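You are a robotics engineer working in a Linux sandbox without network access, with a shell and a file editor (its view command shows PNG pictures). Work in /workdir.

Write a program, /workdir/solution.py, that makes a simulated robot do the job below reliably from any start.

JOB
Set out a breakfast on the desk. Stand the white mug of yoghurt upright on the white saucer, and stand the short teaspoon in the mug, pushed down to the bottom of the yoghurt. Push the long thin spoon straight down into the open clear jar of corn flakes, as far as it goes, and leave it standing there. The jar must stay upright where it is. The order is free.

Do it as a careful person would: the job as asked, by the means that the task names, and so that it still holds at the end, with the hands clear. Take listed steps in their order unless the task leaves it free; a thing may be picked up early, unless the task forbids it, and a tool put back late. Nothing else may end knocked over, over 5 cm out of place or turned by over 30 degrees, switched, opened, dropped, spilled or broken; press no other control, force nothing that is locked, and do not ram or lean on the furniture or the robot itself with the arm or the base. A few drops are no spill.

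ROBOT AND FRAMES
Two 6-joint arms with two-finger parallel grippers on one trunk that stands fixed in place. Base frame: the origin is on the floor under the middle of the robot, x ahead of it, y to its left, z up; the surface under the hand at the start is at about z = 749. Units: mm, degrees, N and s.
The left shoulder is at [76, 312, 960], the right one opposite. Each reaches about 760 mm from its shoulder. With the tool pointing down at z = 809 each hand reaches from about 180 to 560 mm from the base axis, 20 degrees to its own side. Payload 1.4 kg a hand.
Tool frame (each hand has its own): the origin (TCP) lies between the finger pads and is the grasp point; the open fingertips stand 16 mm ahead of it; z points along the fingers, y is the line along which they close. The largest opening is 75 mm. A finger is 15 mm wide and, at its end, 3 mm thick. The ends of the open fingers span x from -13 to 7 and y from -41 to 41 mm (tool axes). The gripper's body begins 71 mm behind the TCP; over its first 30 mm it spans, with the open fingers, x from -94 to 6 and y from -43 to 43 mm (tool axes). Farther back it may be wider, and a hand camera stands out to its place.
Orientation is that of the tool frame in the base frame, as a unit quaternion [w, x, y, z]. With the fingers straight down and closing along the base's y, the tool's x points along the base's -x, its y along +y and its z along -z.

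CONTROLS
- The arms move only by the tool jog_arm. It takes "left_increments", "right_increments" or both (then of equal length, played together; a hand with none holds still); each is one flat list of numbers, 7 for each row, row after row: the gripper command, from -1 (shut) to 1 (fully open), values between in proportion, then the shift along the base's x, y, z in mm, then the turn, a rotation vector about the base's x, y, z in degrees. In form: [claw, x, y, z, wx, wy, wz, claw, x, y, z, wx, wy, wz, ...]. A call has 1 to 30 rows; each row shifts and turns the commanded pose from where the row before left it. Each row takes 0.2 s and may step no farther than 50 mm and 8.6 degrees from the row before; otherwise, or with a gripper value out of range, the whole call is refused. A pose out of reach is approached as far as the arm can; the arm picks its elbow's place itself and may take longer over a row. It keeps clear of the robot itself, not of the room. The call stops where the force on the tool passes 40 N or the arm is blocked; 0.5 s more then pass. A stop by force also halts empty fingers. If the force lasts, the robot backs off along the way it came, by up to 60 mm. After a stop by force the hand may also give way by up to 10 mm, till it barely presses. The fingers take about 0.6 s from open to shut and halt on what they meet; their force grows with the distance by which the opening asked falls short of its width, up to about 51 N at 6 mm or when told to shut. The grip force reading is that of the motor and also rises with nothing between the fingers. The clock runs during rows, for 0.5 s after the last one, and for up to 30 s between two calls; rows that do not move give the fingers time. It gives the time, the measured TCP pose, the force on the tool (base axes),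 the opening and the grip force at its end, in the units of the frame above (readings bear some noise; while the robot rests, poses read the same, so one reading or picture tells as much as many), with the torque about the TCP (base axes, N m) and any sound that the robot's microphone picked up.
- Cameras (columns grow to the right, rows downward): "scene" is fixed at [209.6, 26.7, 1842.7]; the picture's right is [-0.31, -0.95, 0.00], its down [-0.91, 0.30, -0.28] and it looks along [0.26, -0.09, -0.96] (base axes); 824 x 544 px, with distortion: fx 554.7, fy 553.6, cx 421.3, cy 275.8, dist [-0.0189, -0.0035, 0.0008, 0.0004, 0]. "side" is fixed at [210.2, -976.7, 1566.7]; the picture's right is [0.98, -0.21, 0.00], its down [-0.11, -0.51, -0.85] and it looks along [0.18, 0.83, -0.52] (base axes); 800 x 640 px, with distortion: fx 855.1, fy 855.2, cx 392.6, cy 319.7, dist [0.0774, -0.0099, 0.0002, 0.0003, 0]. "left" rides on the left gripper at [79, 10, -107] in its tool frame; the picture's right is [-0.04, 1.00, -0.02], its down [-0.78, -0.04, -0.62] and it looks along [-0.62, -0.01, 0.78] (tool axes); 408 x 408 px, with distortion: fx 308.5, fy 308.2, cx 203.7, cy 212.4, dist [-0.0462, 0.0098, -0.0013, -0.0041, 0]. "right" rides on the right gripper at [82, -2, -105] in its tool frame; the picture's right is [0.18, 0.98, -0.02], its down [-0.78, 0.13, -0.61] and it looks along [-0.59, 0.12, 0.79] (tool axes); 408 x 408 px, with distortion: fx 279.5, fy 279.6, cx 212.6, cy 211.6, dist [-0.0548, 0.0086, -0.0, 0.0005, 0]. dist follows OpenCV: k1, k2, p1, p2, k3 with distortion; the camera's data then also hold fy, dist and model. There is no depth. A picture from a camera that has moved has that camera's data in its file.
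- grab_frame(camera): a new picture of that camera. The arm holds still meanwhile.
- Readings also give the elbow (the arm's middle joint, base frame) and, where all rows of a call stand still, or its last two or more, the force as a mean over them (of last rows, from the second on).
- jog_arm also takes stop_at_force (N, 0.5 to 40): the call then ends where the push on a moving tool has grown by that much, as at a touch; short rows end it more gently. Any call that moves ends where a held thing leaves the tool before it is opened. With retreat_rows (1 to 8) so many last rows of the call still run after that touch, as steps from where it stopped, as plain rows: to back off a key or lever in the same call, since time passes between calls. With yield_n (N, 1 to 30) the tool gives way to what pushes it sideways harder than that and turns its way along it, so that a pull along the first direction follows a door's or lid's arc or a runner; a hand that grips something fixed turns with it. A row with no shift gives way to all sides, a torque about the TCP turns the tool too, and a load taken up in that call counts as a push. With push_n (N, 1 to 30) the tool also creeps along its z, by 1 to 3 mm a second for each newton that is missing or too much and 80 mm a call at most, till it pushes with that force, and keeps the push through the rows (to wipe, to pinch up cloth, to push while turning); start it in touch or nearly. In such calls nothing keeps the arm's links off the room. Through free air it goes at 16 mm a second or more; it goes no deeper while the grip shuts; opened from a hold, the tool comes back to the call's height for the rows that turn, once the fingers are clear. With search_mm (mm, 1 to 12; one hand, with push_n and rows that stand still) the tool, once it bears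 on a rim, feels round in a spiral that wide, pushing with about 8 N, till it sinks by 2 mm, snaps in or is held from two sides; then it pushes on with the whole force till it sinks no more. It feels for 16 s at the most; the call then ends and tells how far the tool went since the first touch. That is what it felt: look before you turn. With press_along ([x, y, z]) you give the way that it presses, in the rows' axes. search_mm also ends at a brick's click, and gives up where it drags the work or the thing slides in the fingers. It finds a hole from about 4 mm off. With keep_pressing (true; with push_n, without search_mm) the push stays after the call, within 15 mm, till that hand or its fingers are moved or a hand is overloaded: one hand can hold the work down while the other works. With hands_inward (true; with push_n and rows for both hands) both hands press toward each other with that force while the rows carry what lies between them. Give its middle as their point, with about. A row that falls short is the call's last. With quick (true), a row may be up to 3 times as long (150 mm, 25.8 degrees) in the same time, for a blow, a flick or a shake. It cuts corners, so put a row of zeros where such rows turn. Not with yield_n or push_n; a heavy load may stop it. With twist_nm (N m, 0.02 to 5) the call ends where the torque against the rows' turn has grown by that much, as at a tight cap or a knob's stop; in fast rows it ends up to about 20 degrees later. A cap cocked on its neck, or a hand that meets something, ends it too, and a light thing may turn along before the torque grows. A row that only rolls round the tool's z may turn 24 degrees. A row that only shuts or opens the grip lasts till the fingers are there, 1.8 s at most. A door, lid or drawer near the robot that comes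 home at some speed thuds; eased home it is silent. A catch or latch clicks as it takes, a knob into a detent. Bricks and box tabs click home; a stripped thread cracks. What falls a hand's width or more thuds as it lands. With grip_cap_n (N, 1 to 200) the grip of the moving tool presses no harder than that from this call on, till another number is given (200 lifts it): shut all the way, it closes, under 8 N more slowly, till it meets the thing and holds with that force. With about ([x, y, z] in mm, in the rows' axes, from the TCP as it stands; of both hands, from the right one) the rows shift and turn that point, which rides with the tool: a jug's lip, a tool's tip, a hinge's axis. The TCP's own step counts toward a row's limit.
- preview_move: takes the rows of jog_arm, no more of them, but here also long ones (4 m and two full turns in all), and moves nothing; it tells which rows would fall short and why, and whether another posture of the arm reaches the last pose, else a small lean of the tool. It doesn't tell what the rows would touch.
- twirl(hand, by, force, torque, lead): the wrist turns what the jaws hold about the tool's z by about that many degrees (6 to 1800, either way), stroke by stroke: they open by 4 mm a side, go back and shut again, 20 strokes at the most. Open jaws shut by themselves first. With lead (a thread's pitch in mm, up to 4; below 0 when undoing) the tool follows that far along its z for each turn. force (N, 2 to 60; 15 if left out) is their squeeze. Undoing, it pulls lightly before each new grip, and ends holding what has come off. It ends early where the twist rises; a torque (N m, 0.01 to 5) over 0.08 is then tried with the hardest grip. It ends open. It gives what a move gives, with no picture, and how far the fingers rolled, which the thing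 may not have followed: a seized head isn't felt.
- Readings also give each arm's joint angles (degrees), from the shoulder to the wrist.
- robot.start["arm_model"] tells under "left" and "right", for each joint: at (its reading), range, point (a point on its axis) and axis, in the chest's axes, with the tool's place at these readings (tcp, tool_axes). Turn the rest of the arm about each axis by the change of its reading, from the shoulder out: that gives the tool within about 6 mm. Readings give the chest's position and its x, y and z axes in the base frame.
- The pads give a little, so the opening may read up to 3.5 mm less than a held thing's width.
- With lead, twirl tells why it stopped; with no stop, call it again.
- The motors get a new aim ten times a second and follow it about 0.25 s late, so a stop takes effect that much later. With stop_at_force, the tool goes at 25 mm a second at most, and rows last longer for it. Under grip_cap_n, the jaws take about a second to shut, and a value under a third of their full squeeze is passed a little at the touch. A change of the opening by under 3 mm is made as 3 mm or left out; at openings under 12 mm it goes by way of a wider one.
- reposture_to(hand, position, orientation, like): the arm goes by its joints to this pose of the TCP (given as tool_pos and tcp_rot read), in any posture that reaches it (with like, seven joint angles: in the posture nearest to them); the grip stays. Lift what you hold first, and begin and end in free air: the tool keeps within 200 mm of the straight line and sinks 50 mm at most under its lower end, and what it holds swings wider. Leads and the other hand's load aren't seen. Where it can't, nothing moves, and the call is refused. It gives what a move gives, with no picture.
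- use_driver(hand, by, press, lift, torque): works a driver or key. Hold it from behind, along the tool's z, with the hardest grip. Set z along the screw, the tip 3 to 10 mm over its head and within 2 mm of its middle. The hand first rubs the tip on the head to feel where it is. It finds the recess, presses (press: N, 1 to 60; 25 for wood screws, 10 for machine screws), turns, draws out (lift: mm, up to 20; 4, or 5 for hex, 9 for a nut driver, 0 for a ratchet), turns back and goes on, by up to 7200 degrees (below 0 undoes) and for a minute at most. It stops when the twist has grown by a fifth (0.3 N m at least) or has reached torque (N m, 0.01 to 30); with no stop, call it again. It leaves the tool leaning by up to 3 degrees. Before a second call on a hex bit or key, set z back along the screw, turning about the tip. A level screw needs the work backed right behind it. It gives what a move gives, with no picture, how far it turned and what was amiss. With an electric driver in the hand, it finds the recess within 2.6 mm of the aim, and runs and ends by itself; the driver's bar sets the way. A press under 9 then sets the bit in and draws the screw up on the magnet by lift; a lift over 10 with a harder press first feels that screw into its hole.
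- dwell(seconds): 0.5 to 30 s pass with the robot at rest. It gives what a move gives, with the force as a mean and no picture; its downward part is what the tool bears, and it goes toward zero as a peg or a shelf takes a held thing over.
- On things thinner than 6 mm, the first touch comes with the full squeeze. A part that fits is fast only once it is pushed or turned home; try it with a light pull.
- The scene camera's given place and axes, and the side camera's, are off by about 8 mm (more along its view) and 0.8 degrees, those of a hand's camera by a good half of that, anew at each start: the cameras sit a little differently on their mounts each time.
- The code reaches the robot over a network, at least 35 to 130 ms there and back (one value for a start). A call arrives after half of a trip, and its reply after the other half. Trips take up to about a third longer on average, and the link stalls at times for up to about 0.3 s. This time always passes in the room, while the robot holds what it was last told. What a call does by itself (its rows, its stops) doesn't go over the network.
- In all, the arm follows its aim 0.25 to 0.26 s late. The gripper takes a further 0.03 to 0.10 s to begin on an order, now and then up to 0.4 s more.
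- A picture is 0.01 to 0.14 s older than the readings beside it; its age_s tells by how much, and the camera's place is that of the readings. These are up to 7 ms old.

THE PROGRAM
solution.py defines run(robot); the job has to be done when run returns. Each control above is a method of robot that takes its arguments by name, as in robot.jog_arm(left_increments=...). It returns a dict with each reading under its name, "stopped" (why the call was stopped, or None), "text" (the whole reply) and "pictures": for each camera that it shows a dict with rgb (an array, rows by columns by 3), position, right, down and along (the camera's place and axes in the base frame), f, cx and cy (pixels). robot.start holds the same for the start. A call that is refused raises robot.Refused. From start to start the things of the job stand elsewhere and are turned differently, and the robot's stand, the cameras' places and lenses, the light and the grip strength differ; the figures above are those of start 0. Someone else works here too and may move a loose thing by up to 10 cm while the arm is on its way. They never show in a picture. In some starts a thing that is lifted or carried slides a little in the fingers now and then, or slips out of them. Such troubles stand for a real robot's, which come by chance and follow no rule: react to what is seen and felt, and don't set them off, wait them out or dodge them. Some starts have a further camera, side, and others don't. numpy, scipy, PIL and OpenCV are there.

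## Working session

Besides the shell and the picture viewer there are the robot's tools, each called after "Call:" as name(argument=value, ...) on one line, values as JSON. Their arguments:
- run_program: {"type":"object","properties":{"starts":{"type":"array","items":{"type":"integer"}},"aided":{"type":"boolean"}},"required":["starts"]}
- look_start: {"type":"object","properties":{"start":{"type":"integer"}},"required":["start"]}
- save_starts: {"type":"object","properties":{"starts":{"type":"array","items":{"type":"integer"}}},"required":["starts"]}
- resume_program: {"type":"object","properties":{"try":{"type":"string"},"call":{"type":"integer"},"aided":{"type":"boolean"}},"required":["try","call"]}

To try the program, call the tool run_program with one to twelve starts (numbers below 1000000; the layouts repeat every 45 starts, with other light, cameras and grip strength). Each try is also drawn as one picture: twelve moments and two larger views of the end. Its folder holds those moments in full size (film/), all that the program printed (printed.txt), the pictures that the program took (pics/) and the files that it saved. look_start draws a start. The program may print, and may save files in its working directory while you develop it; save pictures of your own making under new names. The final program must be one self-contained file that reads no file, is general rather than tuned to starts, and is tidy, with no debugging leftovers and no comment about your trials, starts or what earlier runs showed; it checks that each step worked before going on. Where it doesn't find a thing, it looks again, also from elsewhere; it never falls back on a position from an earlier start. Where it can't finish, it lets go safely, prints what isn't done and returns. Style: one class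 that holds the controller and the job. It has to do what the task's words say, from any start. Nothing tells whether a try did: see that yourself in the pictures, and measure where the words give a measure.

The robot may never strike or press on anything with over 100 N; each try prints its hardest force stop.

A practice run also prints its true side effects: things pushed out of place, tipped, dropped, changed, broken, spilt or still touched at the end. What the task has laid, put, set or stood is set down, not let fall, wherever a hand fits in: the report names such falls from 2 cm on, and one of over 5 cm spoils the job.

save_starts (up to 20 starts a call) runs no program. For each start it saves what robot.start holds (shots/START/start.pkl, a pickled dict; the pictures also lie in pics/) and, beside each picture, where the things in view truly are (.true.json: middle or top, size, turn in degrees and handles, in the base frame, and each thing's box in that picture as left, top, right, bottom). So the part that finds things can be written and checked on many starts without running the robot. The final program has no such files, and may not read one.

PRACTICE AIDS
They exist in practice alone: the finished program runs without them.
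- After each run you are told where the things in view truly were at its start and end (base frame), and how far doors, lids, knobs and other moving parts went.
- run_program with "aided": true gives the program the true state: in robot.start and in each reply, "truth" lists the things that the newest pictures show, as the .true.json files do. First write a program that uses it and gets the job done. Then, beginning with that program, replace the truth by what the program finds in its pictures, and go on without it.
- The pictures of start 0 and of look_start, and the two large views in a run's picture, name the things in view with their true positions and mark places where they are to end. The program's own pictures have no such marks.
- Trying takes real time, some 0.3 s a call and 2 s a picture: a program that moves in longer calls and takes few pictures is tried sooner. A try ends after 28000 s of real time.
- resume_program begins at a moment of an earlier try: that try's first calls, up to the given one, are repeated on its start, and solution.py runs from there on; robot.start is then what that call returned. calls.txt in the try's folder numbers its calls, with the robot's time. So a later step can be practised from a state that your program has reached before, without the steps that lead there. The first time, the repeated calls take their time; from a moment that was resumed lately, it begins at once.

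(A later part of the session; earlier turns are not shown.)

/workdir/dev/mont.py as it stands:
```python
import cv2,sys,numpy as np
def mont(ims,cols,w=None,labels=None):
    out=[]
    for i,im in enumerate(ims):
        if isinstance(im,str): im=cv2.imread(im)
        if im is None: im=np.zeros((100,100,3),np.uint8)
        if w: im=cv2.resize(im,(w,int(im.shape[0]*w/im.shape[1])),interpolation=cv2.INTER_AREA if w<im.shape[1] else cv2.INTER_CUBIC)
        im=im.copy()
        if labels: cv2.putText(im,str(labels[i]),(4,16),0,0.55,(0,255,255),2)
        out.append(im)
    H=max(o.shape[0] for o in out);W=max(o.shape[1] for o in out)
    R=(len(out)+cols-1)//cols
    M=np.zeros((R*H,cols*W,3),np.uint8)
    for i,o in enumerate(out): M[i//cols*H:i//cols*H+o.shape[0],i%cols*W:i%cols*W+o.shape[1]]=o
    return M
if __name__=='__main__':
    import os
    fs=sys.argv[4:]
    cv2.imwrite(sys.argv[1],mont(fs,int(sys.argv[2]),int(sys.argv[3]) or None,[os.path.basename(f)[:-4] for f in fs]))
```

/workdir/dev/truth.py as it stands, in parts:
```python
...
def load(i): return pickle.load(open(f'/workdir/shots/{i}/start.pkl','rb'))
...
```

Call:
run_program(starts=[553611,148171,812174,97080,836695,92428,917246,308176,736494,788577])

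```text
start 553611: the program ran to its end; ended at 516 s after 290 calls; force stops 0; side effects: none; picture: runs/042_start553611/film.png
truly, at the start (base frame, mm): diner mug middle [722.0, -84.0, 799.0], turned 28.0 degrees; saucer middle [549.0, -178.0, 763.0], turned -86.0 degrees; teaspoon middle [386.0, -107.0, 754.0], turned 78.0 degrees; soda spoon middle [481.0, 139.0, 754.0], turned 118.0 degrees; corn flakes jar middle [637.0, 58.0, 827.0], turned -86.0 degrees; dial middle [404.0, -291.0, 800.0], turned to 0.0 degrees (shut 0.0, open 355.0); kitchen timer middle [404.0, -291.0, 769.0], turned -47.0 degrees; desk fan speed dial middle [691.0, 292.0, 799.0], turned to 0.0 degrees (shut 0.0, open 120.0); desk fan vanes middle [710.0, 271.0, 1017.0], turned to 0.0 degrees (shut 0.0, open 180.0); desk fan middle [737.0, 239.0, 951.0], turned -140.0 degrees; desk drawer middle [493.0, 25.0, 644.0], slid to 0.0 (shut 0.0, open 300.0); permit file drawer middle [453.0, -674.0, 794.0], slid to 0.0 (shut 0.0, open 360.0); sales ledger middle [573.0, -677.0, 1004.0], turned 178.0 degrees
truly, at the end (base frame, mm): diner mug middle [568.0, -188.0, 808.0], turned -7.0 degrees; saucer middle [549.0, -178.0, 763.0], turned -86.0 degrees; teaspoon middle [523.0, -185.0, 843.0], turned 0.0 degrees; soda spoon middle [613.0, 74.0, 864.0], turned -31.0 degrees; corn flakes jar middle [637.0, 58.0, 827.0], turned -86.0 degrees; dial middle [404.0, -291.0, 800.0], turned to 0.0 degrees (shut 0.0, open 355.0); kitchen timer middle [404.0, -291.0, 769.0], turned -47.0 degrees; desk fan vanes middle [710.0, 271.0, 1017.0], turned to 0.0 degrees (shut 0.0, open 180.0)
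truly, parts that move: dial turns from 0 (shut) to 355 (open) degrees: 0 at the start, 0 to 0 on the way, 0 at the end; desk fan speed dial turns from 0 (shut) to 120 (open) degrees: 0 at the start, 0 to 0 on the way, 0 at the end; desk fan vanes turns from 0 (shut) to 180 (open) degrees: 0 at the start, 0 to 0 on the way, 0 at the end; desk drawer slides from 0 (shut) to 300 (open) mm: 0 at the start, 0 to 0 on the way, 0 at the end; permit file drawer slides from 0 (shut) to 360 (open) mm: 0 at the start, 0 to 0 on the way, 0 at the end; first aid cabinet door turns from 0 (shut) to 105 (open) degrees: 0 at the start, 0 to 0 on the way, 0 at the end

start 148171: the program ran to its end; ended at 656 s after 313 calls; force stops 0; side effects: none; picture: runs/042_start148171/film.png
truly, at the start (base frame, mm): diner mug middle [703.0, -63.0, 790.0], turned -22.0 degrees; saucer middle [441.0, -118.0, 754.0], turned -81.0 degrees; teaspoon middle [322.0, 7.0, 746.0], turned -97.0 degrees; soda spoon middle [382.0, 139.0, 746.0], turned -79.0 degrees; corn flakes jar middle [507.0, 94.0, 818.0], turned 96.0 degrees; dial middle [369.0, -317.0, 791.0], turned to 0.0 degrees (shut 0.0, open 355.0); kitchen timer middle [369.0, -317.0, 761.0], turned -91.0 degrees; desk fan vanes middle [460.0, 307.0, 1008.0], turned to 0.0 degrees (shut 0.0, open 180.0); desk fan middle [495.0, 329.0, 943.0], turned -57.0 degrees; desk fan speed dial middle [436.0, 291.0, 791.0], turned to 0.0 degrees (shut 0.0, open 120.0); permit file drawer middle [423.0, -674.0, 785.0], slid to 0.0 (shut 0.0, open 360.0); desk drawer middle [429.0, 27.0, 635.0], slid to 0.0 (shut 0.0, open 300.0); sales ledger middle [564.0, -684.0, 996.0], turned 173.0 degrees
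truly, at the end (base frame, mm): diner mug middle [450.0, -134.0, 799.0], turned -64.0 degrees; saucer middle [441.0, -118.0, 754.0], turned -81.0 degrees; teaspoon middle [415.0, -127.0, 834.0], turned 7.0 degrees; soda spoon middle [486.0, 102.0, 855.0], turned 167.0 degrees; corn flakes jar middle [507.0, 94.0, 818.0], turned 96.0 degrees; desk fan vanes middle [460.0, 307.0, 1008.0], turned to -0.0 degrees (shut 0.0, open 180.0); dial middle [369.0, -317.0, 791.0], turned to 0.0 degrees (shut 0.0, open 355.0); desk fan middle [495.0, 329.0, 943.0], turned -57.0 degrees; kitchen timer middle [369.0, -317.0, 761.0], turned -91.0 degrees; desk fan speed dial middle [436.0, 291.0, 791.0], turned to 0.0 degrees (shut 0.0, open 120.0)
truly, parts that move: dial turns from 0 (shut) to 355 (open) degrees: 0 at the start, 0 to 0 on the way, 0 at the end; desk fan vanes turns from 0 (shut) to 180 (open) degrees: 0 at the start, 0 to 0 on the way, -0 at the end; desk fan speed dial turns from 0 (shut) to 120 (open) degrees: 0 at the start, 0 to 0 on the way, 0 at the end; permit file drawer slides from 0 (shut) to 360 (open) mm: 0 at the start, 0 to 0 on the way, 0 at the end; desk drawer slides from 0 (shut) to 300 (open) mm: 0 at the start, 0 to 0 on the way, 0 at the end; first aid cabinet door turns from 0 (shut) to 105 (open) degrees: 0 at the start, 0 to 0 on the way, 0 at the end
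Taking a new look: the teaspoon is no longer where it was

start 812174: the program ran to its end; ended at 524 s after 267 calls; force stops 0; side effects: none; picture: runs/042_start812174/film.png
truly, at the start (base frame, mm): diner mug middle [718.0, -6.0, 799.0], turned 84.0 degrees; saucer middle [514.0, -61.0, 763.0], turned 56.0 degrees; teaspoon middle [328.0, 99.0, 755.0], turned 113.0 degrees; soda spoon middle [447.0, 180.0, 755.0], turned -115.0 degrees; corn flakes jar middle [564.0, 147.0, 827.0], turned -136.0 degrees; dial middle [430.0, -231.0, 800.0], turned to 0.0 degrees (shut 0.0, open 355.0); kitchen timer middle [430.0, -231.0, 770.0], turned -117.0 degrees; desk fan speed dial middle [540.0, 426.0, 800.0], turned to 0.0 degrees (shut 0.0, open 120.0); desk fan vanes middle [568.0, 423.0, 1017.0], turned to 0.0 degrees (shut 0.0, open 180.0); desk fan middle [609.0, 418.0, 952.0], turned -97.0 degrees; permit file drawer middle [512.0, -638.0, 794.0], slid to 0.0 (shut 0.0, open 360.0); desk drawer middle [451.0, 59.0, 644.0], slid to 0.0 (shut 0.0, open 300.0); sales ledger middle [605.0, -615.0, 1005.0], turned -166.0 degrees; corn flakes jar cap middle [697.0, 192.0, 760.0], turned 173.0 degrees
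truly, at the end (base frame, mm): diner mug middle [526.0, -48.0, 808.0], turned 43.0 degrees; saucer middle [514.0, -61.0, 763.0], turned 56.0 degrees; teaspoon middle [490.0, -44.0, 843.0], turned -40.0 degrees; soda spoon middle [536.0, 154.0, 864.0], turned -21.0 degrees; corn flakes jar middle [564.0, 147.0, 827.0], turned -136.0 degrees; dial middle [430.0, -231.0, 800.0], turned to 0.0 degrees (shut 0.0, open 355.0); desk fan vanes middle [568.0, 423.0, 1017.0], turned to 0.0 degrees (shut 0.0, open 180.0); kitchen timer middle [430.0, -231.0, 770.0], turned -117.0 degrees; desk fan speed dial middle [540.0, 426.0, 800.0], turned to 0.0 degrees (shut 0.0, open 120.0); desk fan middle [609.0, 418.0, 952.0], turned -97.0 degrees
truly, parts that move: dial turns from 0 (shut) to 355 (open) degrees: 0 at the start, 0 to 0 on the way, 0 at the end; desk fan speed dial turns from 0 (shut) to 120 (open) degrees: 0 at the start, 0 to 0 on the way, 0 at the end; desk fan vanes turns from 0 (shut) to 180 (open) degrees: 0 at the start, 0 to 0 on the way, 0 at the end; permit file drawer slides from 0 (shut) to 360 (open) mm: 0 at the start, 0 to 0 on the way, 0 at the end; desk drawer slides from 0 (shut) to 300 (open) mm: 0 at the start, 0 to 0 on the way, 0 at the end; first aid cabinet door turns from 0 (shut) to 105 (open) degrees: 0 at the start, 0 to 0 on the way, 0 at the end

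start 97080: the program ran to its end; ended at 493 s after 250 calls; force stops 0; side effects: none; picture: runs/042_start97080/film.png
truly, at the start (base frame, mm): diner mug middle [660.0, -268.0, 807.0], turned -118.0 degrees; saucer middle [512.0, -290.0, 771.0], turned 161.0 degrees; teaspoon middle [334.0, -239.0, 762.0], turned -5.0 degrees; soda spoon middle [378.0, 42.0, 762.0], turned -71.0 degrees; corn flakes jar middle [562.0, -121.0, 835.0], turned 2.0 degrees; dial middle [289.0, -465.0, 808.0], turned to 0.0 degrees (shut 0.0, open 355.0); kitchen timer middle [289.0, -465.0, 777.0], turned -102.0 degrees; desk fan speed dial middle [593.0, 108.0, 807.0], turned to 0.0 degrees (shut 0.0, open 120.0); desk fan middle [649.0, 151.0, 959.0], turned -52.0 degrees; desk fan vanes middle [616.0, 126.0, 1025.0], turned to 0.0 degrees (shut 0.0, open 180.0); desk drawer middle [428.0, -83.0, 652.0], slid to 0.0 (shut 0.0, open 300.0); corn flakes jar cap middle [688.0, -126.0, 768.0], turned 162.0 degrees
truly, at the end (base frame, mm): diner mug middle [507.0, -304.0, 816.0], turned -116.0 degrees; saucer middle [512.0, -290.0, 771.0], turned 161.0 degrees; teaspoon middle [487.0, -292.0, 851.0], turned 8.0 degrees; soda spoon middle [540.0, -108.0, 871.0], turned -40.0 degrees; corn flakes jar middle [562.0, -121.0, 835.0], turned 2.0 degrees; desk fan vanes middle [616.0, 126.0, 1025.0], turned to 0.0 degrees (shut 0.0, open 180.0); dial middle [289.0, -465.0, 808.0], turned to 0.0 degrees (shut 0.0, open 355.0); kitchen timer middle [289.0, -465.0, 777.0], turned -102.0 degrees
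truly, parts that move: dial turns from 0 (shut) to 355 (open) degrees: 0 at the start, 0 to 0 on the way, 0 at the end; desk fan speed dial turns from 0 (shut) to 120 (open) degrees: 0 at the start, 0 to 0 on the way, 0 at the end; desk fan vanes turns from 0 (shut) to 180 (open) degrees: 0 at the start, 0 to 0 on the way, 0 at the end; desk drawer slides from 0 (shut) to 300 (open) mm: 0 at the start, 0 to 0 on the way, 0 at the end; first aid cabinet door turns from 0 (shut) to 105 (open) degrees: 0 at the start, 0 to 0 on the way, 0 at the end; permit file drawer slides from 0 (shut) to 360 (open) mm: 0 at the start, 0 to 0 on the way, 0 at the end

start 836695: the program ran to its end; ended at 525 s after 263 calls; force stops 0; side effects: none; picture: runs/042_start836695/film.png
truly, at the start (base frame, mm): diner mug middle [703.0, -207.0, 805.0], turned -94.0 degrees; saucer middle [530.0, -191.0, 768.0], turned -100.0 degrees; teaspoon middle [363.0, -204.0, 760.0], turned -42.0 degrees; soda spoon middle [389.0, 100.0, 760.0], turned -85.0 degrees; corn flakes jar middle [574.0, 26.0, 833.0], turned -170.0 degrees; dial middle [482.0, -335.0, 805.0], turned to 0.0 degrees (shut 0.0, open 355.0); kitchen timer middle [482.0, -335.0, 775.0], turned -51.0 degrees; desk fan speed dial middle [459.0, 317.0, 805.0], turned to 0.0 degrees (shut 0.0, open 120.0); desk fan middle [528.0, 307.0, 957.0], turned -99.0 degrees; desk fan vanes middle [487.0, 313.0, 1023.0], turned to 0.0 degrees (shut 0.0, open 180.0); desk drawer middle [420.0, 0.0, 650.0], slid to 0.0 (shut 0.0, open 300.0); permit file drawer middle [483.0, -697.0, 799.0], slid to 0.0 (shut 0.0, open 360.0); sales ledger middle [619.0, -668.0, 1010.0], turned -169.0 degrees
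truly, at the end (base frame, mm): diner mug middle [526.0, -208.0, 814.0], turned -113.0 degrees; saucer middle [530.0, -191.0, 768.0], turned -100.0 degrees; teaspoon middle [506.0, -195.0, 848.0], turned 6.0 degrees; soda spoon middle [551.0, 39.0, 869.0], turned -33.0 degrees; corn flakes jar middle [574.0, 26.0, 833.0], turned -170.0 degrees; desk fan vanes middle [487.0, 313.0, 1023.0], turned to 0.0 degrees (shut 0.0, open 180.0); desk fan speed dial middle [459.0, 317.0, 805.0], turned to 0.0 degrees (shut 0.0, open 120.0); desk fan middle [528.0, 307.0, 957.0], turned -99.0 degrees; dial middle [482.0, -335.0, 805.0], turned to 0.0 degrees (shut 0.0, open 355.0)
truly, parts that move: dial turns from 0 (shut) to 355 (open) degrees: 0 at the start, 0 to 0 on the way, 0 at the end; desk fan speed dial turns from 0 (shut) to 120 (open) degrees: 0 at the start, 0 to 0 on the way, 0 at the end; desk fan vanes turns from 0 (shut) to 180 (open) degrees: 0 at the start, 0 to 0 on the way, 0 at the end; desk drawer slides from 0 (shut) to 300 (open) mm: 0 at the start, 0 to 0 on the way, 0 at the end; permit file drawer slides from 0 (shut) to 360 (open) mm: 0 at the start, 0 to 0 on the way, 0 at the end; first aid cabinet door turns from 0 (shut) to 105 (open) degrees: 0 at the start, 0 to 0 on the way, 0 at the end

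start 92428: the program ran to its end; ended at 509 s after 262 calls; force stops 0; side effects: none; picture: runs/042_start92428/film.png
truly, at the start (base frame, mm): diner mug middle [697.0, -72.0, 802.0], turned -88.0 degrees; saucer middle [479.0, -183.0, 766.0], turned -49.0 degrees; teaspoon middle [350.0, -46.0, 758.0], turned -19.0 degrees; soda spoon middle [346.0, 210.0, 758.0], turned -102.0 degrees; corn flakes jar middle [459.0, 126.0, 830.0], turned -9.0 degrees; dial middle [324.0, -241.0, 803.0], turned to 0.0 degrees (shut 0.0, open 355.0); kitchen timer middle [324.0, -241.0, 773.0], turned -110.0 degrees; desk fan speed dial middle [503.0, 347.0, 803.0], turned to 0.0 degrees (shut 0.0, open 120.0); desk fan vanes middle [529.0, 334.0, 1021.0], turned to 0.0 degrees (shut 0.0, open 180.0); desk fan middle [565.0, 315.0, 955.0], turned -118.0 degrees; permit file drawer middle [357.0, -628.0, 797.0], slid to 0.0 (shut 0.0, open 360.0); sales ledger middle [457.0, -651.0, 1008.0], turned -7.0 degrees; desk drawer middle [434.0, 68.0, 647.0], slid to 0.0 (shut 0.0, open 300.0); corn flakes jar cap middle [621.0, 113.0, 763.0], turned 159.0 degrees
truly, at the end (base frame, mm): diner mug middle [475.0, -199.0, 811.0], turned -110.0 degrees; saucer middle [479.0, -183.0, 766.0], turned -49.0 degrees; teaspoon middle [454.0, -175.0, 846.0], turned -12.0 degrees; soda spoon middle [435.0, 138.0, 867.0], turned -21.0 degrees; corn flakes jar middle [459.0, 126.0, 830.0], turned -9.0 degrees; desk fan vanes middle [529.0, 334.0, 1021.0], turned to 0.0 degrees (shut 0.0, open 180.0); dial middle [324.0, -241.0, 803.0], turned to 0.0 degrees (shut 0.0, open 355.0); kitchen timer middle [324.0, -241.0, 773.0], turned -110.0 degrees; desk fan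 speed dial middle [503.0, 347.0, 803.0], turned to 0.0 degrees (shut 0.0, open 120.0); desk fan middle [565.0, 315.0, 955.0], turned -118.0 degrees; sales ledger middle [457.0, -651.0, 1008.0], turned -7.0 degrees; permit file drawer middle [357.0, -628.0, 797.0], slid to 0.0 (shut 0.0, open 360.0)
truly, parts that move: dial turns from 0 (shut) to 355 (open) degrees: 0 at the start, 0 to 0 on the way, 0 at the end; desk fan speed dial turns from 0 (shut) to 120 (open) degrees: 0 at the start, 0 to 0 on the way, 0 at the end; desk fan vanes turns from 0 (shut) to 180 (open) degrees: 0 at the start, 0 to 0 on the way, 0 at the end; permit file drawer slides from 0 (shut) to 360 (open) mm: 0 at the start, 0 to 0 on the way, 0 at the end; desk drawer slides from 0 (shut) to 300 (open) mm: 0 at the start, 0 to 0 on the way, 0 at the end; first aid cabinet door turns from 0 (shut) to 105 (open) degrees: 0 at the start, 0 to 0 on the way, 0 at the end
Taking a new look: the mug is no longer where it was

start 917246: the program ran to its end; ended at 405 s after 202 calls; force stops 0; side effects: none; picture: runs/042_start917246/film.png
truly, at the start (base frame, mm): diner mug middle [670.0, -133.0, 800.0], turned 123.0 degrees; saucer middle [480.0, -198.0, 764.0], turned -178.0 degrees; teaspoon middle [317.0, -174.0, 755.0], turned -105.0 degrees; soda spoon middle [344.0, 29.0, 755.0], turned -124.0 degrees; corn flakes jar middle [547.0, 20.0, 828.0], turned 174.0 degrees; dial middle [378.0, -369.0, 801.0], turned to 0.0 degrees (shut 0.0, open 355.0); kitchen timer middle [378.0, -369.0, 770.0], turned -35.0 degrees; desk fan speed dial middle [583.0, 222.0, 800.0], turned to 0.0 degrees (shut 0.0, open 120.0); desk fan middle [626.0, 277.0, 952.0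], turned -38.0 degrees; desk fan vanes middle [601.0, 244.0, 1018.0], turned to 0.0 degrees (shut 0.0, open 180.0); desk drawer middle [401.0, -58.0, 645.0], slid to 0.0 (shut 0.0, open 300.0); corn flakes jar cap middle [667.0, 13.0, 761.0], turned -176.0 degrees
truly, at the end (base frame, mm): diner mug middle [467.0, -194.0, 809.0], turned 167.0 degrees; saucer middle [480.0, -198.0, 764.0], turned -178.0 degrees; teaspoon middle [455.0, -193.0, 844.0], turned -10.0 degrees; soda spoon middle [522.0, 32.0, 864.0], turned -30.0 degrees; corn flakes jar middle [547.0, 20.0, 828.0], turned 174.0 degrees; dial middle [378.0, -369.0, 801.0], turned to 0.0 degrees (shut 0.0, open 355.0); kitchen timer middle [378.0, -369.0, 770.0], turned -35.0 degrees; desk fan vanes middle [601.0, 244.0, 1018.0], turned to 0.0 degrees (shut 0.0, open 180.0); desk fan middle [626.0, 277.0, 952.0], turned -38.0 degrees; desk fan speed dial middle [583.0, 222.0, 800.0], turned to 0.0 degrees (shut 0.0, open 120.0); sales ledger middle [488.0, -771.0, 1005.0], turned -9.0 degrees; permit file drawer middle [345.0, -756.0, 794.0], slid to 0.0 (shut 0.0, open 360.0)
truly, parts that move: dial turns from 0 (shut) to 355 (open) degrees: 0 at the start, 0 to 0 on the way, 0 at the end; desk fan speed dial turns from 0 (shut) to 120 (open) degrees: 0 at the start, 0 to 0 on the way, 0 at the end; desk fan vanes turns from 0 (shut) to 180 (open) degrees: 0 at the start, 0 to 0 on the way, 0 at the end; desk drawer slides from 0 (shut) to 300 (open) mm: 0 at the start, 0 to 0 on the way, 0 at the end; permit file drawer slides from 0 (shut) to 360 (open) mm: 0 at the start, 0 to 0 on the way, 0 at the end; first aid cabinet door turns from 0 (shut) to 105 (open) degrees: 0 at the start, 0 to 0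 on the way, 0 at the end
Taking a new look: stopped in row 8 (right hand): the held thing left the tool; the commanded pose is now the measured one

start 308176: the program ran to its end; ended at 504 s after 268 calls; force stops 0; side effects: none; picture: runs/042_start308176/film.png
truly, at the start (base frame, mm): diner mug middle [692.0, -192.0, 794.0], turned -54.0 degrees; saucer middle [451.0, -190.0, 758.0], turned -77.0 degrees; teaspoon middle [319.0, 69.0, 749.0], turned -76.0 degrees; soda spoon middle [407.0, 105.0, 749.0], turned -82.0 degrees; corn flakes jar middle [518.0, 55.0, 822.0], turned -62.0 degrees; dial middle [371.0, -291.0, 795.0], turned to 0.0 degrees (shut 0.0, open 355.0); kitchen timer middle [371.0, -291.0, 764.0], turned -101.0 degrees; desk fan speed dial middle [494.0, 306.0, 794.0], turned to 0.0 degrees (shut 0.0, open 120.0); desk fan vanes middle [519.0, 292.0, 1012.0], turned to 0.0 degrees (shut 0.0, open 180.0); desk fan middle [555.0, 271.0, 946.0], turned -120.0 degrees; desk drawer middle [424.0, -1.0, 639.0], slid to 0.0 (shut 0.0, open 300.0); permit file drawer middle [372.0, -699.0, 789.0], slid to 0.0 (shut 0.0, open 360.0)
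truly, at the end (base frame, mm): diner mug middle [460.0, -205.0, 803.0], turned -59.0 degrees; saucer middle [451.0, -190.0, 758.0], turned -77.0 degrees; teaspoon middle [431.0, -174.0, 837.0], turned -45.0 degrees; soda spoon middle [497.0, 39.0, 858.0], turned 41.0 degrees; corn flakes jar middle [518.0, 55.0, 822.0], turned -62.0 degrees; desk fan vanes middle [519.0, 292.0, 1012.0], turned to 0.0 degrees (shut 0.0, open 180.0); dial middle [371.0, -291.0, 795.0], turned to 0.0 degrees (shut 0.0, open 355.0); kitchen timer middle [371.0, -291.0, 764.0], turned -101.0 degrees; desk fan speed dial middle [494.0, 306.0, 794.0], turned to 0.0 degrees (shut 0.0, open 120.0); desk fan middle [555.0, 271.0, 946.0], turned -120.0 degrees; sales ledger middle [521.0, -693.0, 999.0], turned -179.0 degrees; permit file drawer middle [372.0, -699.0, 789.0], slid to 0.0 (shut 0.0, open 360.0)
truly, parts that move: dial turns from 0 (shut) to 355 (open) degrees: 0 at the start, 0 to 0 on the way, 0 at the end; desk fan speed dial turns from 0 (shut) to 120 (open) degrees: 0 at the start, 0 to 0 on the way, 0 at the end; desk fan vanes turns from 0 (shut) to 180 (open) degrees: 0 at the start, 0 to 0 on the way, 0 at the end; desk drawer slides from 0 (shut) to 300 (open) mm: 0 at the start, 0 to 0 on the way, 0 at the end; permit file drawer slides from 0 (shut) to 360 (open) mm: 0 at the start, 0 to 0 on the way, 0 at the end; first aid cabinet door turns from 0 (shut) to 105 (open) degrees: 0 at the start, 0 to 0 on the way, 0 at the end
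Taking a new look: the long spoon is no longer where it was

start 736494: the program ran to its end; ended at 492 s after 268 calls; force stops 0; side effects: none; picture: runs/042_start736494/film.png
truly, at the start (base frame, mm): diner mug middle [726.0, -250.0, 806.0], turned 4.0 degrees; saucer middle [536.0, -196.0, 769.0], turned -178.0 degrees; teaspoon middle [432.0, -224.0, 761.0], turned -105.0 degrees; soda spoon middle [325.0, -83.0, 761.0], turned 88.0 degrees; corn flakes jar middle [593.0, -5.0, 834.0], turned -77.0 degrees; dial middle [398.0, -416.0, 806.0], turned to 0.0 degrees (shut 0.0, open 355.0); kitchen timer middle [398.0, -416.0, 776.0], turned -79.0 degrees; desk fan speed dial middle [553.0, 218.0, 806.0], turned to 0.0 degrees (shut 0.0, open 120.0); desk fan middle [613.0, 254.0, 958.0], turned -58.0 degrees; desk fan vanes middle [578.0, 233.0, 1024.0], turned to 0.0 degrees (shut 0.0, open 180.0); desk drawer middle [443.0, -21.0, 651.0], slid to 0.0 (shut 0.0, open 300.0); permit file drawer middle [440.0, -722.0, 800.0], slid to 0.0 (shut 0.0, open 360.0); corn flakes jar cap middle [720.0, -18.0, 767.0], turned -136.0 degrees
truly, at the end (base frame, mm): diner mug middle [558.0, -198.0, 815.0], turned 0.0 degrees; saucer middle [536.0, -196.0, 769.0], turned -178.0 degrees; teaspoon middle [514.0, -203.0, 849.0], turned 13.0 degrees; soda spoon middle [569.0, -19.0, 870.0], turned 30.0 degrees; corn flakes jar middle [593.0, -5.0, 834.0], turned -77.0 degrees; dial middle [398.0, -416.0, 806.0], turned to 0.0 degrees (shut 0.0, open 355.0); kitchen timer middle [398.0, -416.0, 776.0], turned -79.0 degrees; desk fan vanes middle [578.0, 233.0, 1024.0], turned to 0.0 degrees (shut 0.0, open 180.0); desk fan middle [613.0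, 254.0, 958.0], turned -58.0 degrees; desk fan speed dial middle [553.0, 218.0, 806.0], turned to 0.0 degrees (shut 0.0, open 120.0)
truly, parts that move: dial turns from 0 (shut) to 355 (open) degrees: 0 at the start, 0 to 0 on the way, 0 at the end; desk fan speed dial turns from 0 (shut) to 120 (open) degrees: 0 at the start, 0 to 0 on the way, 0 at the end; desk fan vanes turns from 0 (shut) to 180 (open) degrees: 0 at the start, 0 to 0 on the way, 0 at the end; desk drawer slides from 0 (shut) to 300 (open) mm: 0 at the start, 0 to 0 on the way, 0 at the end; permit file drawer slides from 0 (shut) to 360 (open) mm: 0 at the start, 0 to 0 on the way, 0 at the end; first aid cabinet door turns from 0 (shut) to 105 (open) degrees: 0 at the start, 0 to 0 on the way, 0 at the end
Taking a new look: the mug is no longer where it was

start 788577: the program ran to its end; ended at 382 s after 216 calls; force stops 0; side effects: none; picture: runs/042_start788577/film.png
truly, at the start (base frame, mm): diner mug middle [734.0, -195.0, 796.0], turned -46.0 degrees; saucer middle [526.0, -208.0, 760.0], turned -146.0 degrees; teaspoon middle [356.0, -180.0, 751.0], turned -40.0 degrees; soda spoon middle [386.0, -20.0, 751.0], turned -11.0 degrees; corn flakes jar middle [587.0, 16.0, 824.0], turned -12.0 degrees; dial middle [407.0, -357.0, 797.0], turned to 0.0 degrees (shut 0.0, open 355.0); kitchen timer middle [407.0, -357.0, 766.0], turned -72.0 degrees; desk fan speed dial middle [623.0, 197.0, 796.0], turned to 0.0 degrees (shut 0.0, open 120.0); desk fan middle [667.0, 252.0, 948.0], turned -38.0 degrees; desk fan vanes middle [641.0, 219.0, 1014.0], turned to 0.0 degrees (shut 0.0, open 180.0); permit file drawer middle [436.0, -678.0, 791.0], slid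 to 0.0 (shut 0.0, open 360.0); desk drawer middle [451.0, 22.0, 641.0], slid to 0.0 (shut 0.0, open 300.0); sales ledger middle [516.0, -679.0, 1001.0], turned -174.0 degrees
truly, at the end (base frame, mm): diner mug middle [539.0, -225.0, 805.0], turned -40.0 degrees; saucer middle [526.0, -208.0, 760.0], turned -146.0 degrees; teaspoon middle [500.0, -212.0, 839.0], turned -6.0 degrees; soda spoon middle [562.0, 3.0, 860.0], turned 30.0 degrees; corn flakes jar middle [587.0, 16.0, 824.0], turned -12.0 degrees; dial middle [407.0, -357.0, 797.0], turned to 0.0 degrees (shut 0.0, open 355.0); kitchen timer middle [407.0, -357.0, 766.0], turned -72.0 degrees; sales ledger middle [516.0, -679.0, 1001.0], turned -174.0 degrees; desk fan vanes middle [641.0, 219.0, 1014.0], turned to 0.0 degrees (shut 0.0, open 180.0); permit file drawer middle [436.0, -678.0, 791.0], slid to 0.0 (shut 0.0, open 360.0)
truly, parts that move: dial turns from 0 (shut) to 355 (open) degrees: 0 at the start, 0 to 0 on the way, 0 at the end; desk fan speed dial turns from 0 (shut) to 120 (open) degrees: 0 at the start, 0 to 0 on the way, 0 at the end; desk fan vanes turns from 0 (shut) to 180 (open) degrees: 0 at the start, 0 to 0 on the way, 0 at the end; permit file drawer slides from 0 (shut) to 360 (open) mm: 0 at the start, 0 to 0 on the way, 0 at the end; desk drawer slides from 0 (shut) to 300 (open) mm: 0 at the start, 0 to 0 on the way, 0 at the end; first aid cabinet door turns from 0 (shut) to 105 (open) degrees: 0 at the start, 0 to 0 on the way, 0 at the end
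```

```bash
cd /workdir/dev; cat > meas.py <<'EOF'
import sys,numpy as np
for l in sys.stdin:
    a=np.array(l.split(),float);m,yaw,s,t,g,j=a[1:4],np.radians(a[4]),a[5:8],a[8:11],a[11:14],a[14:17];ax=m[:2]-16.5*np.array([np.cos(yaw),np.sin(yaw)]);n=np.linalg.norm
    print(int(a[0]),f'mug off {n(ax-s[:2]):.0f} dz {m[2]-s[2]:.0f} | tea r {n(t[:2]-ax):.0f} dz {t[2]-m[2]:.0f} | long r {n(g[:2]-j[:2]):.0f} dz {g[2]-j[2]:.0f}')
EOF
python3 meas.py <<'EOF'
553611 568 -188 808 -7 549 -178 763 523 -185 843 613 74 864 637 58 827
148171 450 -134 799 -64 441 -118 754 415 -127 834 486 102 855 507 94 818
812174 526 -48 808 43 514 -61 763 490 -44 843 536 154 864 564 147 827
97080 507 -304 816 -116 512 -290 771 487 -292 851 540 -108 871 562 -121 835
836695 526 -208 814 -113 530 -191 768 506 -195 848 551 39 869 574 26 833
92428 475 -199 811 -110 479 -183 766 454 -175 846 435 138 867 459 126 830
917246 467 -194 809 167 480 -198 764 455 -193 844 522 32 864 547 20 828
308176 460 -205 803 -59 451 -190 758 431 -174 837 497 39 858 518 55 822
736494 558 -198 815 0 536 -196 769 514 -203 849 569 -19 870 593 -5 834
788577 539 -225 805 -40 526 -208 760 500 -212 839 562 3 860 587 16 824
EOF
ls ../runs/042_start148171/film; cat ../runs/042_*/printed.txt | cut -c1-120; python3 -c "
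import cv2;print(cv2.imread('/workdir/runs/042_start148171/film.png').shape)"
```

```text
553611 mug off 8 dz 45 | tea r 29 dz 35 | long r 29 dz 37
148171 mug off 2 dz 45 | tea r 29 dz 35 | long r 22 dz 37
812174 mug off 2 dz 45 | tea r 28 dz 35 | long r 29 dz 37
97080 mug off 2 dz 45 | tea r 27 dz 35 | long r 26 dz 36
836695 mug off 3 dz 46 | tea r 27 dz 34 | long r 26 dz 36
92428 mug off 2 dz 45 | tea r 28 dz 35 | long r 27 dz 37
917246 mug off 3 dz 45 | tea r 28 dz 35 | long r 28 dz 36
308176 mug off 1 dz 45 | tea r 27 dz 34 | long r 26 dz 36
736494 mug off 6 dz 46 | tea r 28 dz 34 | long r 28 dz 36
788577 mug off 6 dz 45 | tea r 26 dz 34 | long r 28 dz 36
00_0s.png
01_48s.png
02_90s.png
03_133s.png
04_175s.png
05_239s.png
06_286s.png
07_373s.png
08_488s.png
09_561s.png
10_617s.png
11_656s.png
Taking a new look: the teaspoon is no longer where it was
Taking a new look: the long spoon is no longer where it was
Taking a new look: the mug is no longer where it was
Taking a new look: stopped in row 8 (right hand): the held thing left the tool; the commanded pose is now the measured o
Taking a new look: the mug is no longer where it was
(1000, 1280, 3)
```

View /workdir/runs/042_start917246/film.png

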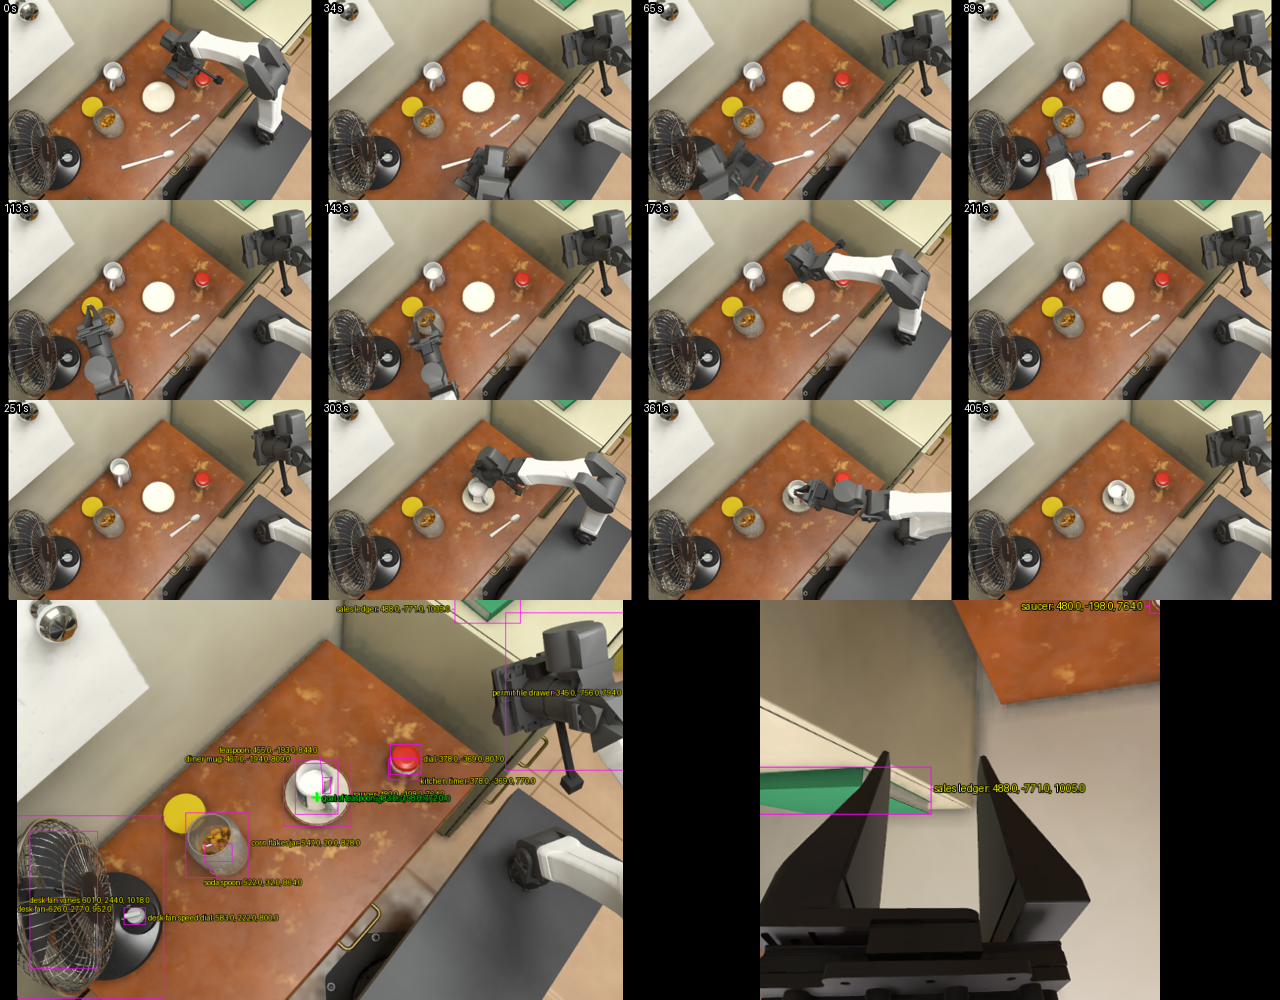

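```bash
cd /workdir/dev; ls ../runs/042_start917246/pics | tail -n 4; grep -n -i -E " 2(3[0-9]|4[0-5])(\.[0-9]+)? ?s" ../runs/042_start917246/calls.txt | cut -c1-160 | head -14; head -n 3 ../runs/042_start917246/calls.txt | cut -c1-160; cat > ends.py <<'EOF'
import sys,glob,json,cv2,numpy as np
from mont import mont
ims=[];lab=[]
for a in sys.argv[2:]:
    s,x,y=a.split(',');d=f'/workdir/runs/{sys.argv[1]}_start{s}'
    f=sorted(glob.glob(d+'/pics/*scene.png'))[-1];c=json.load(open(f[:-3]+'json'));im=cv2.imread(f)
    p=np.array([float(x),float(y),830])-c['position'];z=p@c['along'];u=(c['cx']+c['f']*(p@c['right'])/z,c['cy']+c['f']*(p@c['down'])/z);h=int(c['f']*480/z)
    ims.append(cv2.getRectSubPix(im,(h,h),u));lab.append(s)
cv2.imwrite('m1.png',mont(ims,5,300,lab))
EOF
python3 ends.py 042 553611,590,-60 148171,475,-10 812174,540,43 97080,537,-205 836695,552,-82 92428,470,-28 917246,513,-89 308176,485,-67 736494,565,-100 788577,556,-96
```

```text
210_scene.json
210_scene.png
233_scene.json
233_scene.png
104:104 230.2 s jog_arm
105:105 231.2 s jog_arm
106:106 232.2 s jog_arm
107:107 234.1 s jog_arm
108:108 236.1 s jog_arm
109:109 237.5 s jog_arm
110:110 238.7 s jog_arm
111:111 241.4 s jog_arm
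112:112 242.8 s jog_arm
113:113 244.0 s jog_arm
114:114 245.4 s jog_arm
1 10.4 s jog_arm
2 14.0 s jog_arm
3 14.1 s grab_frame
```

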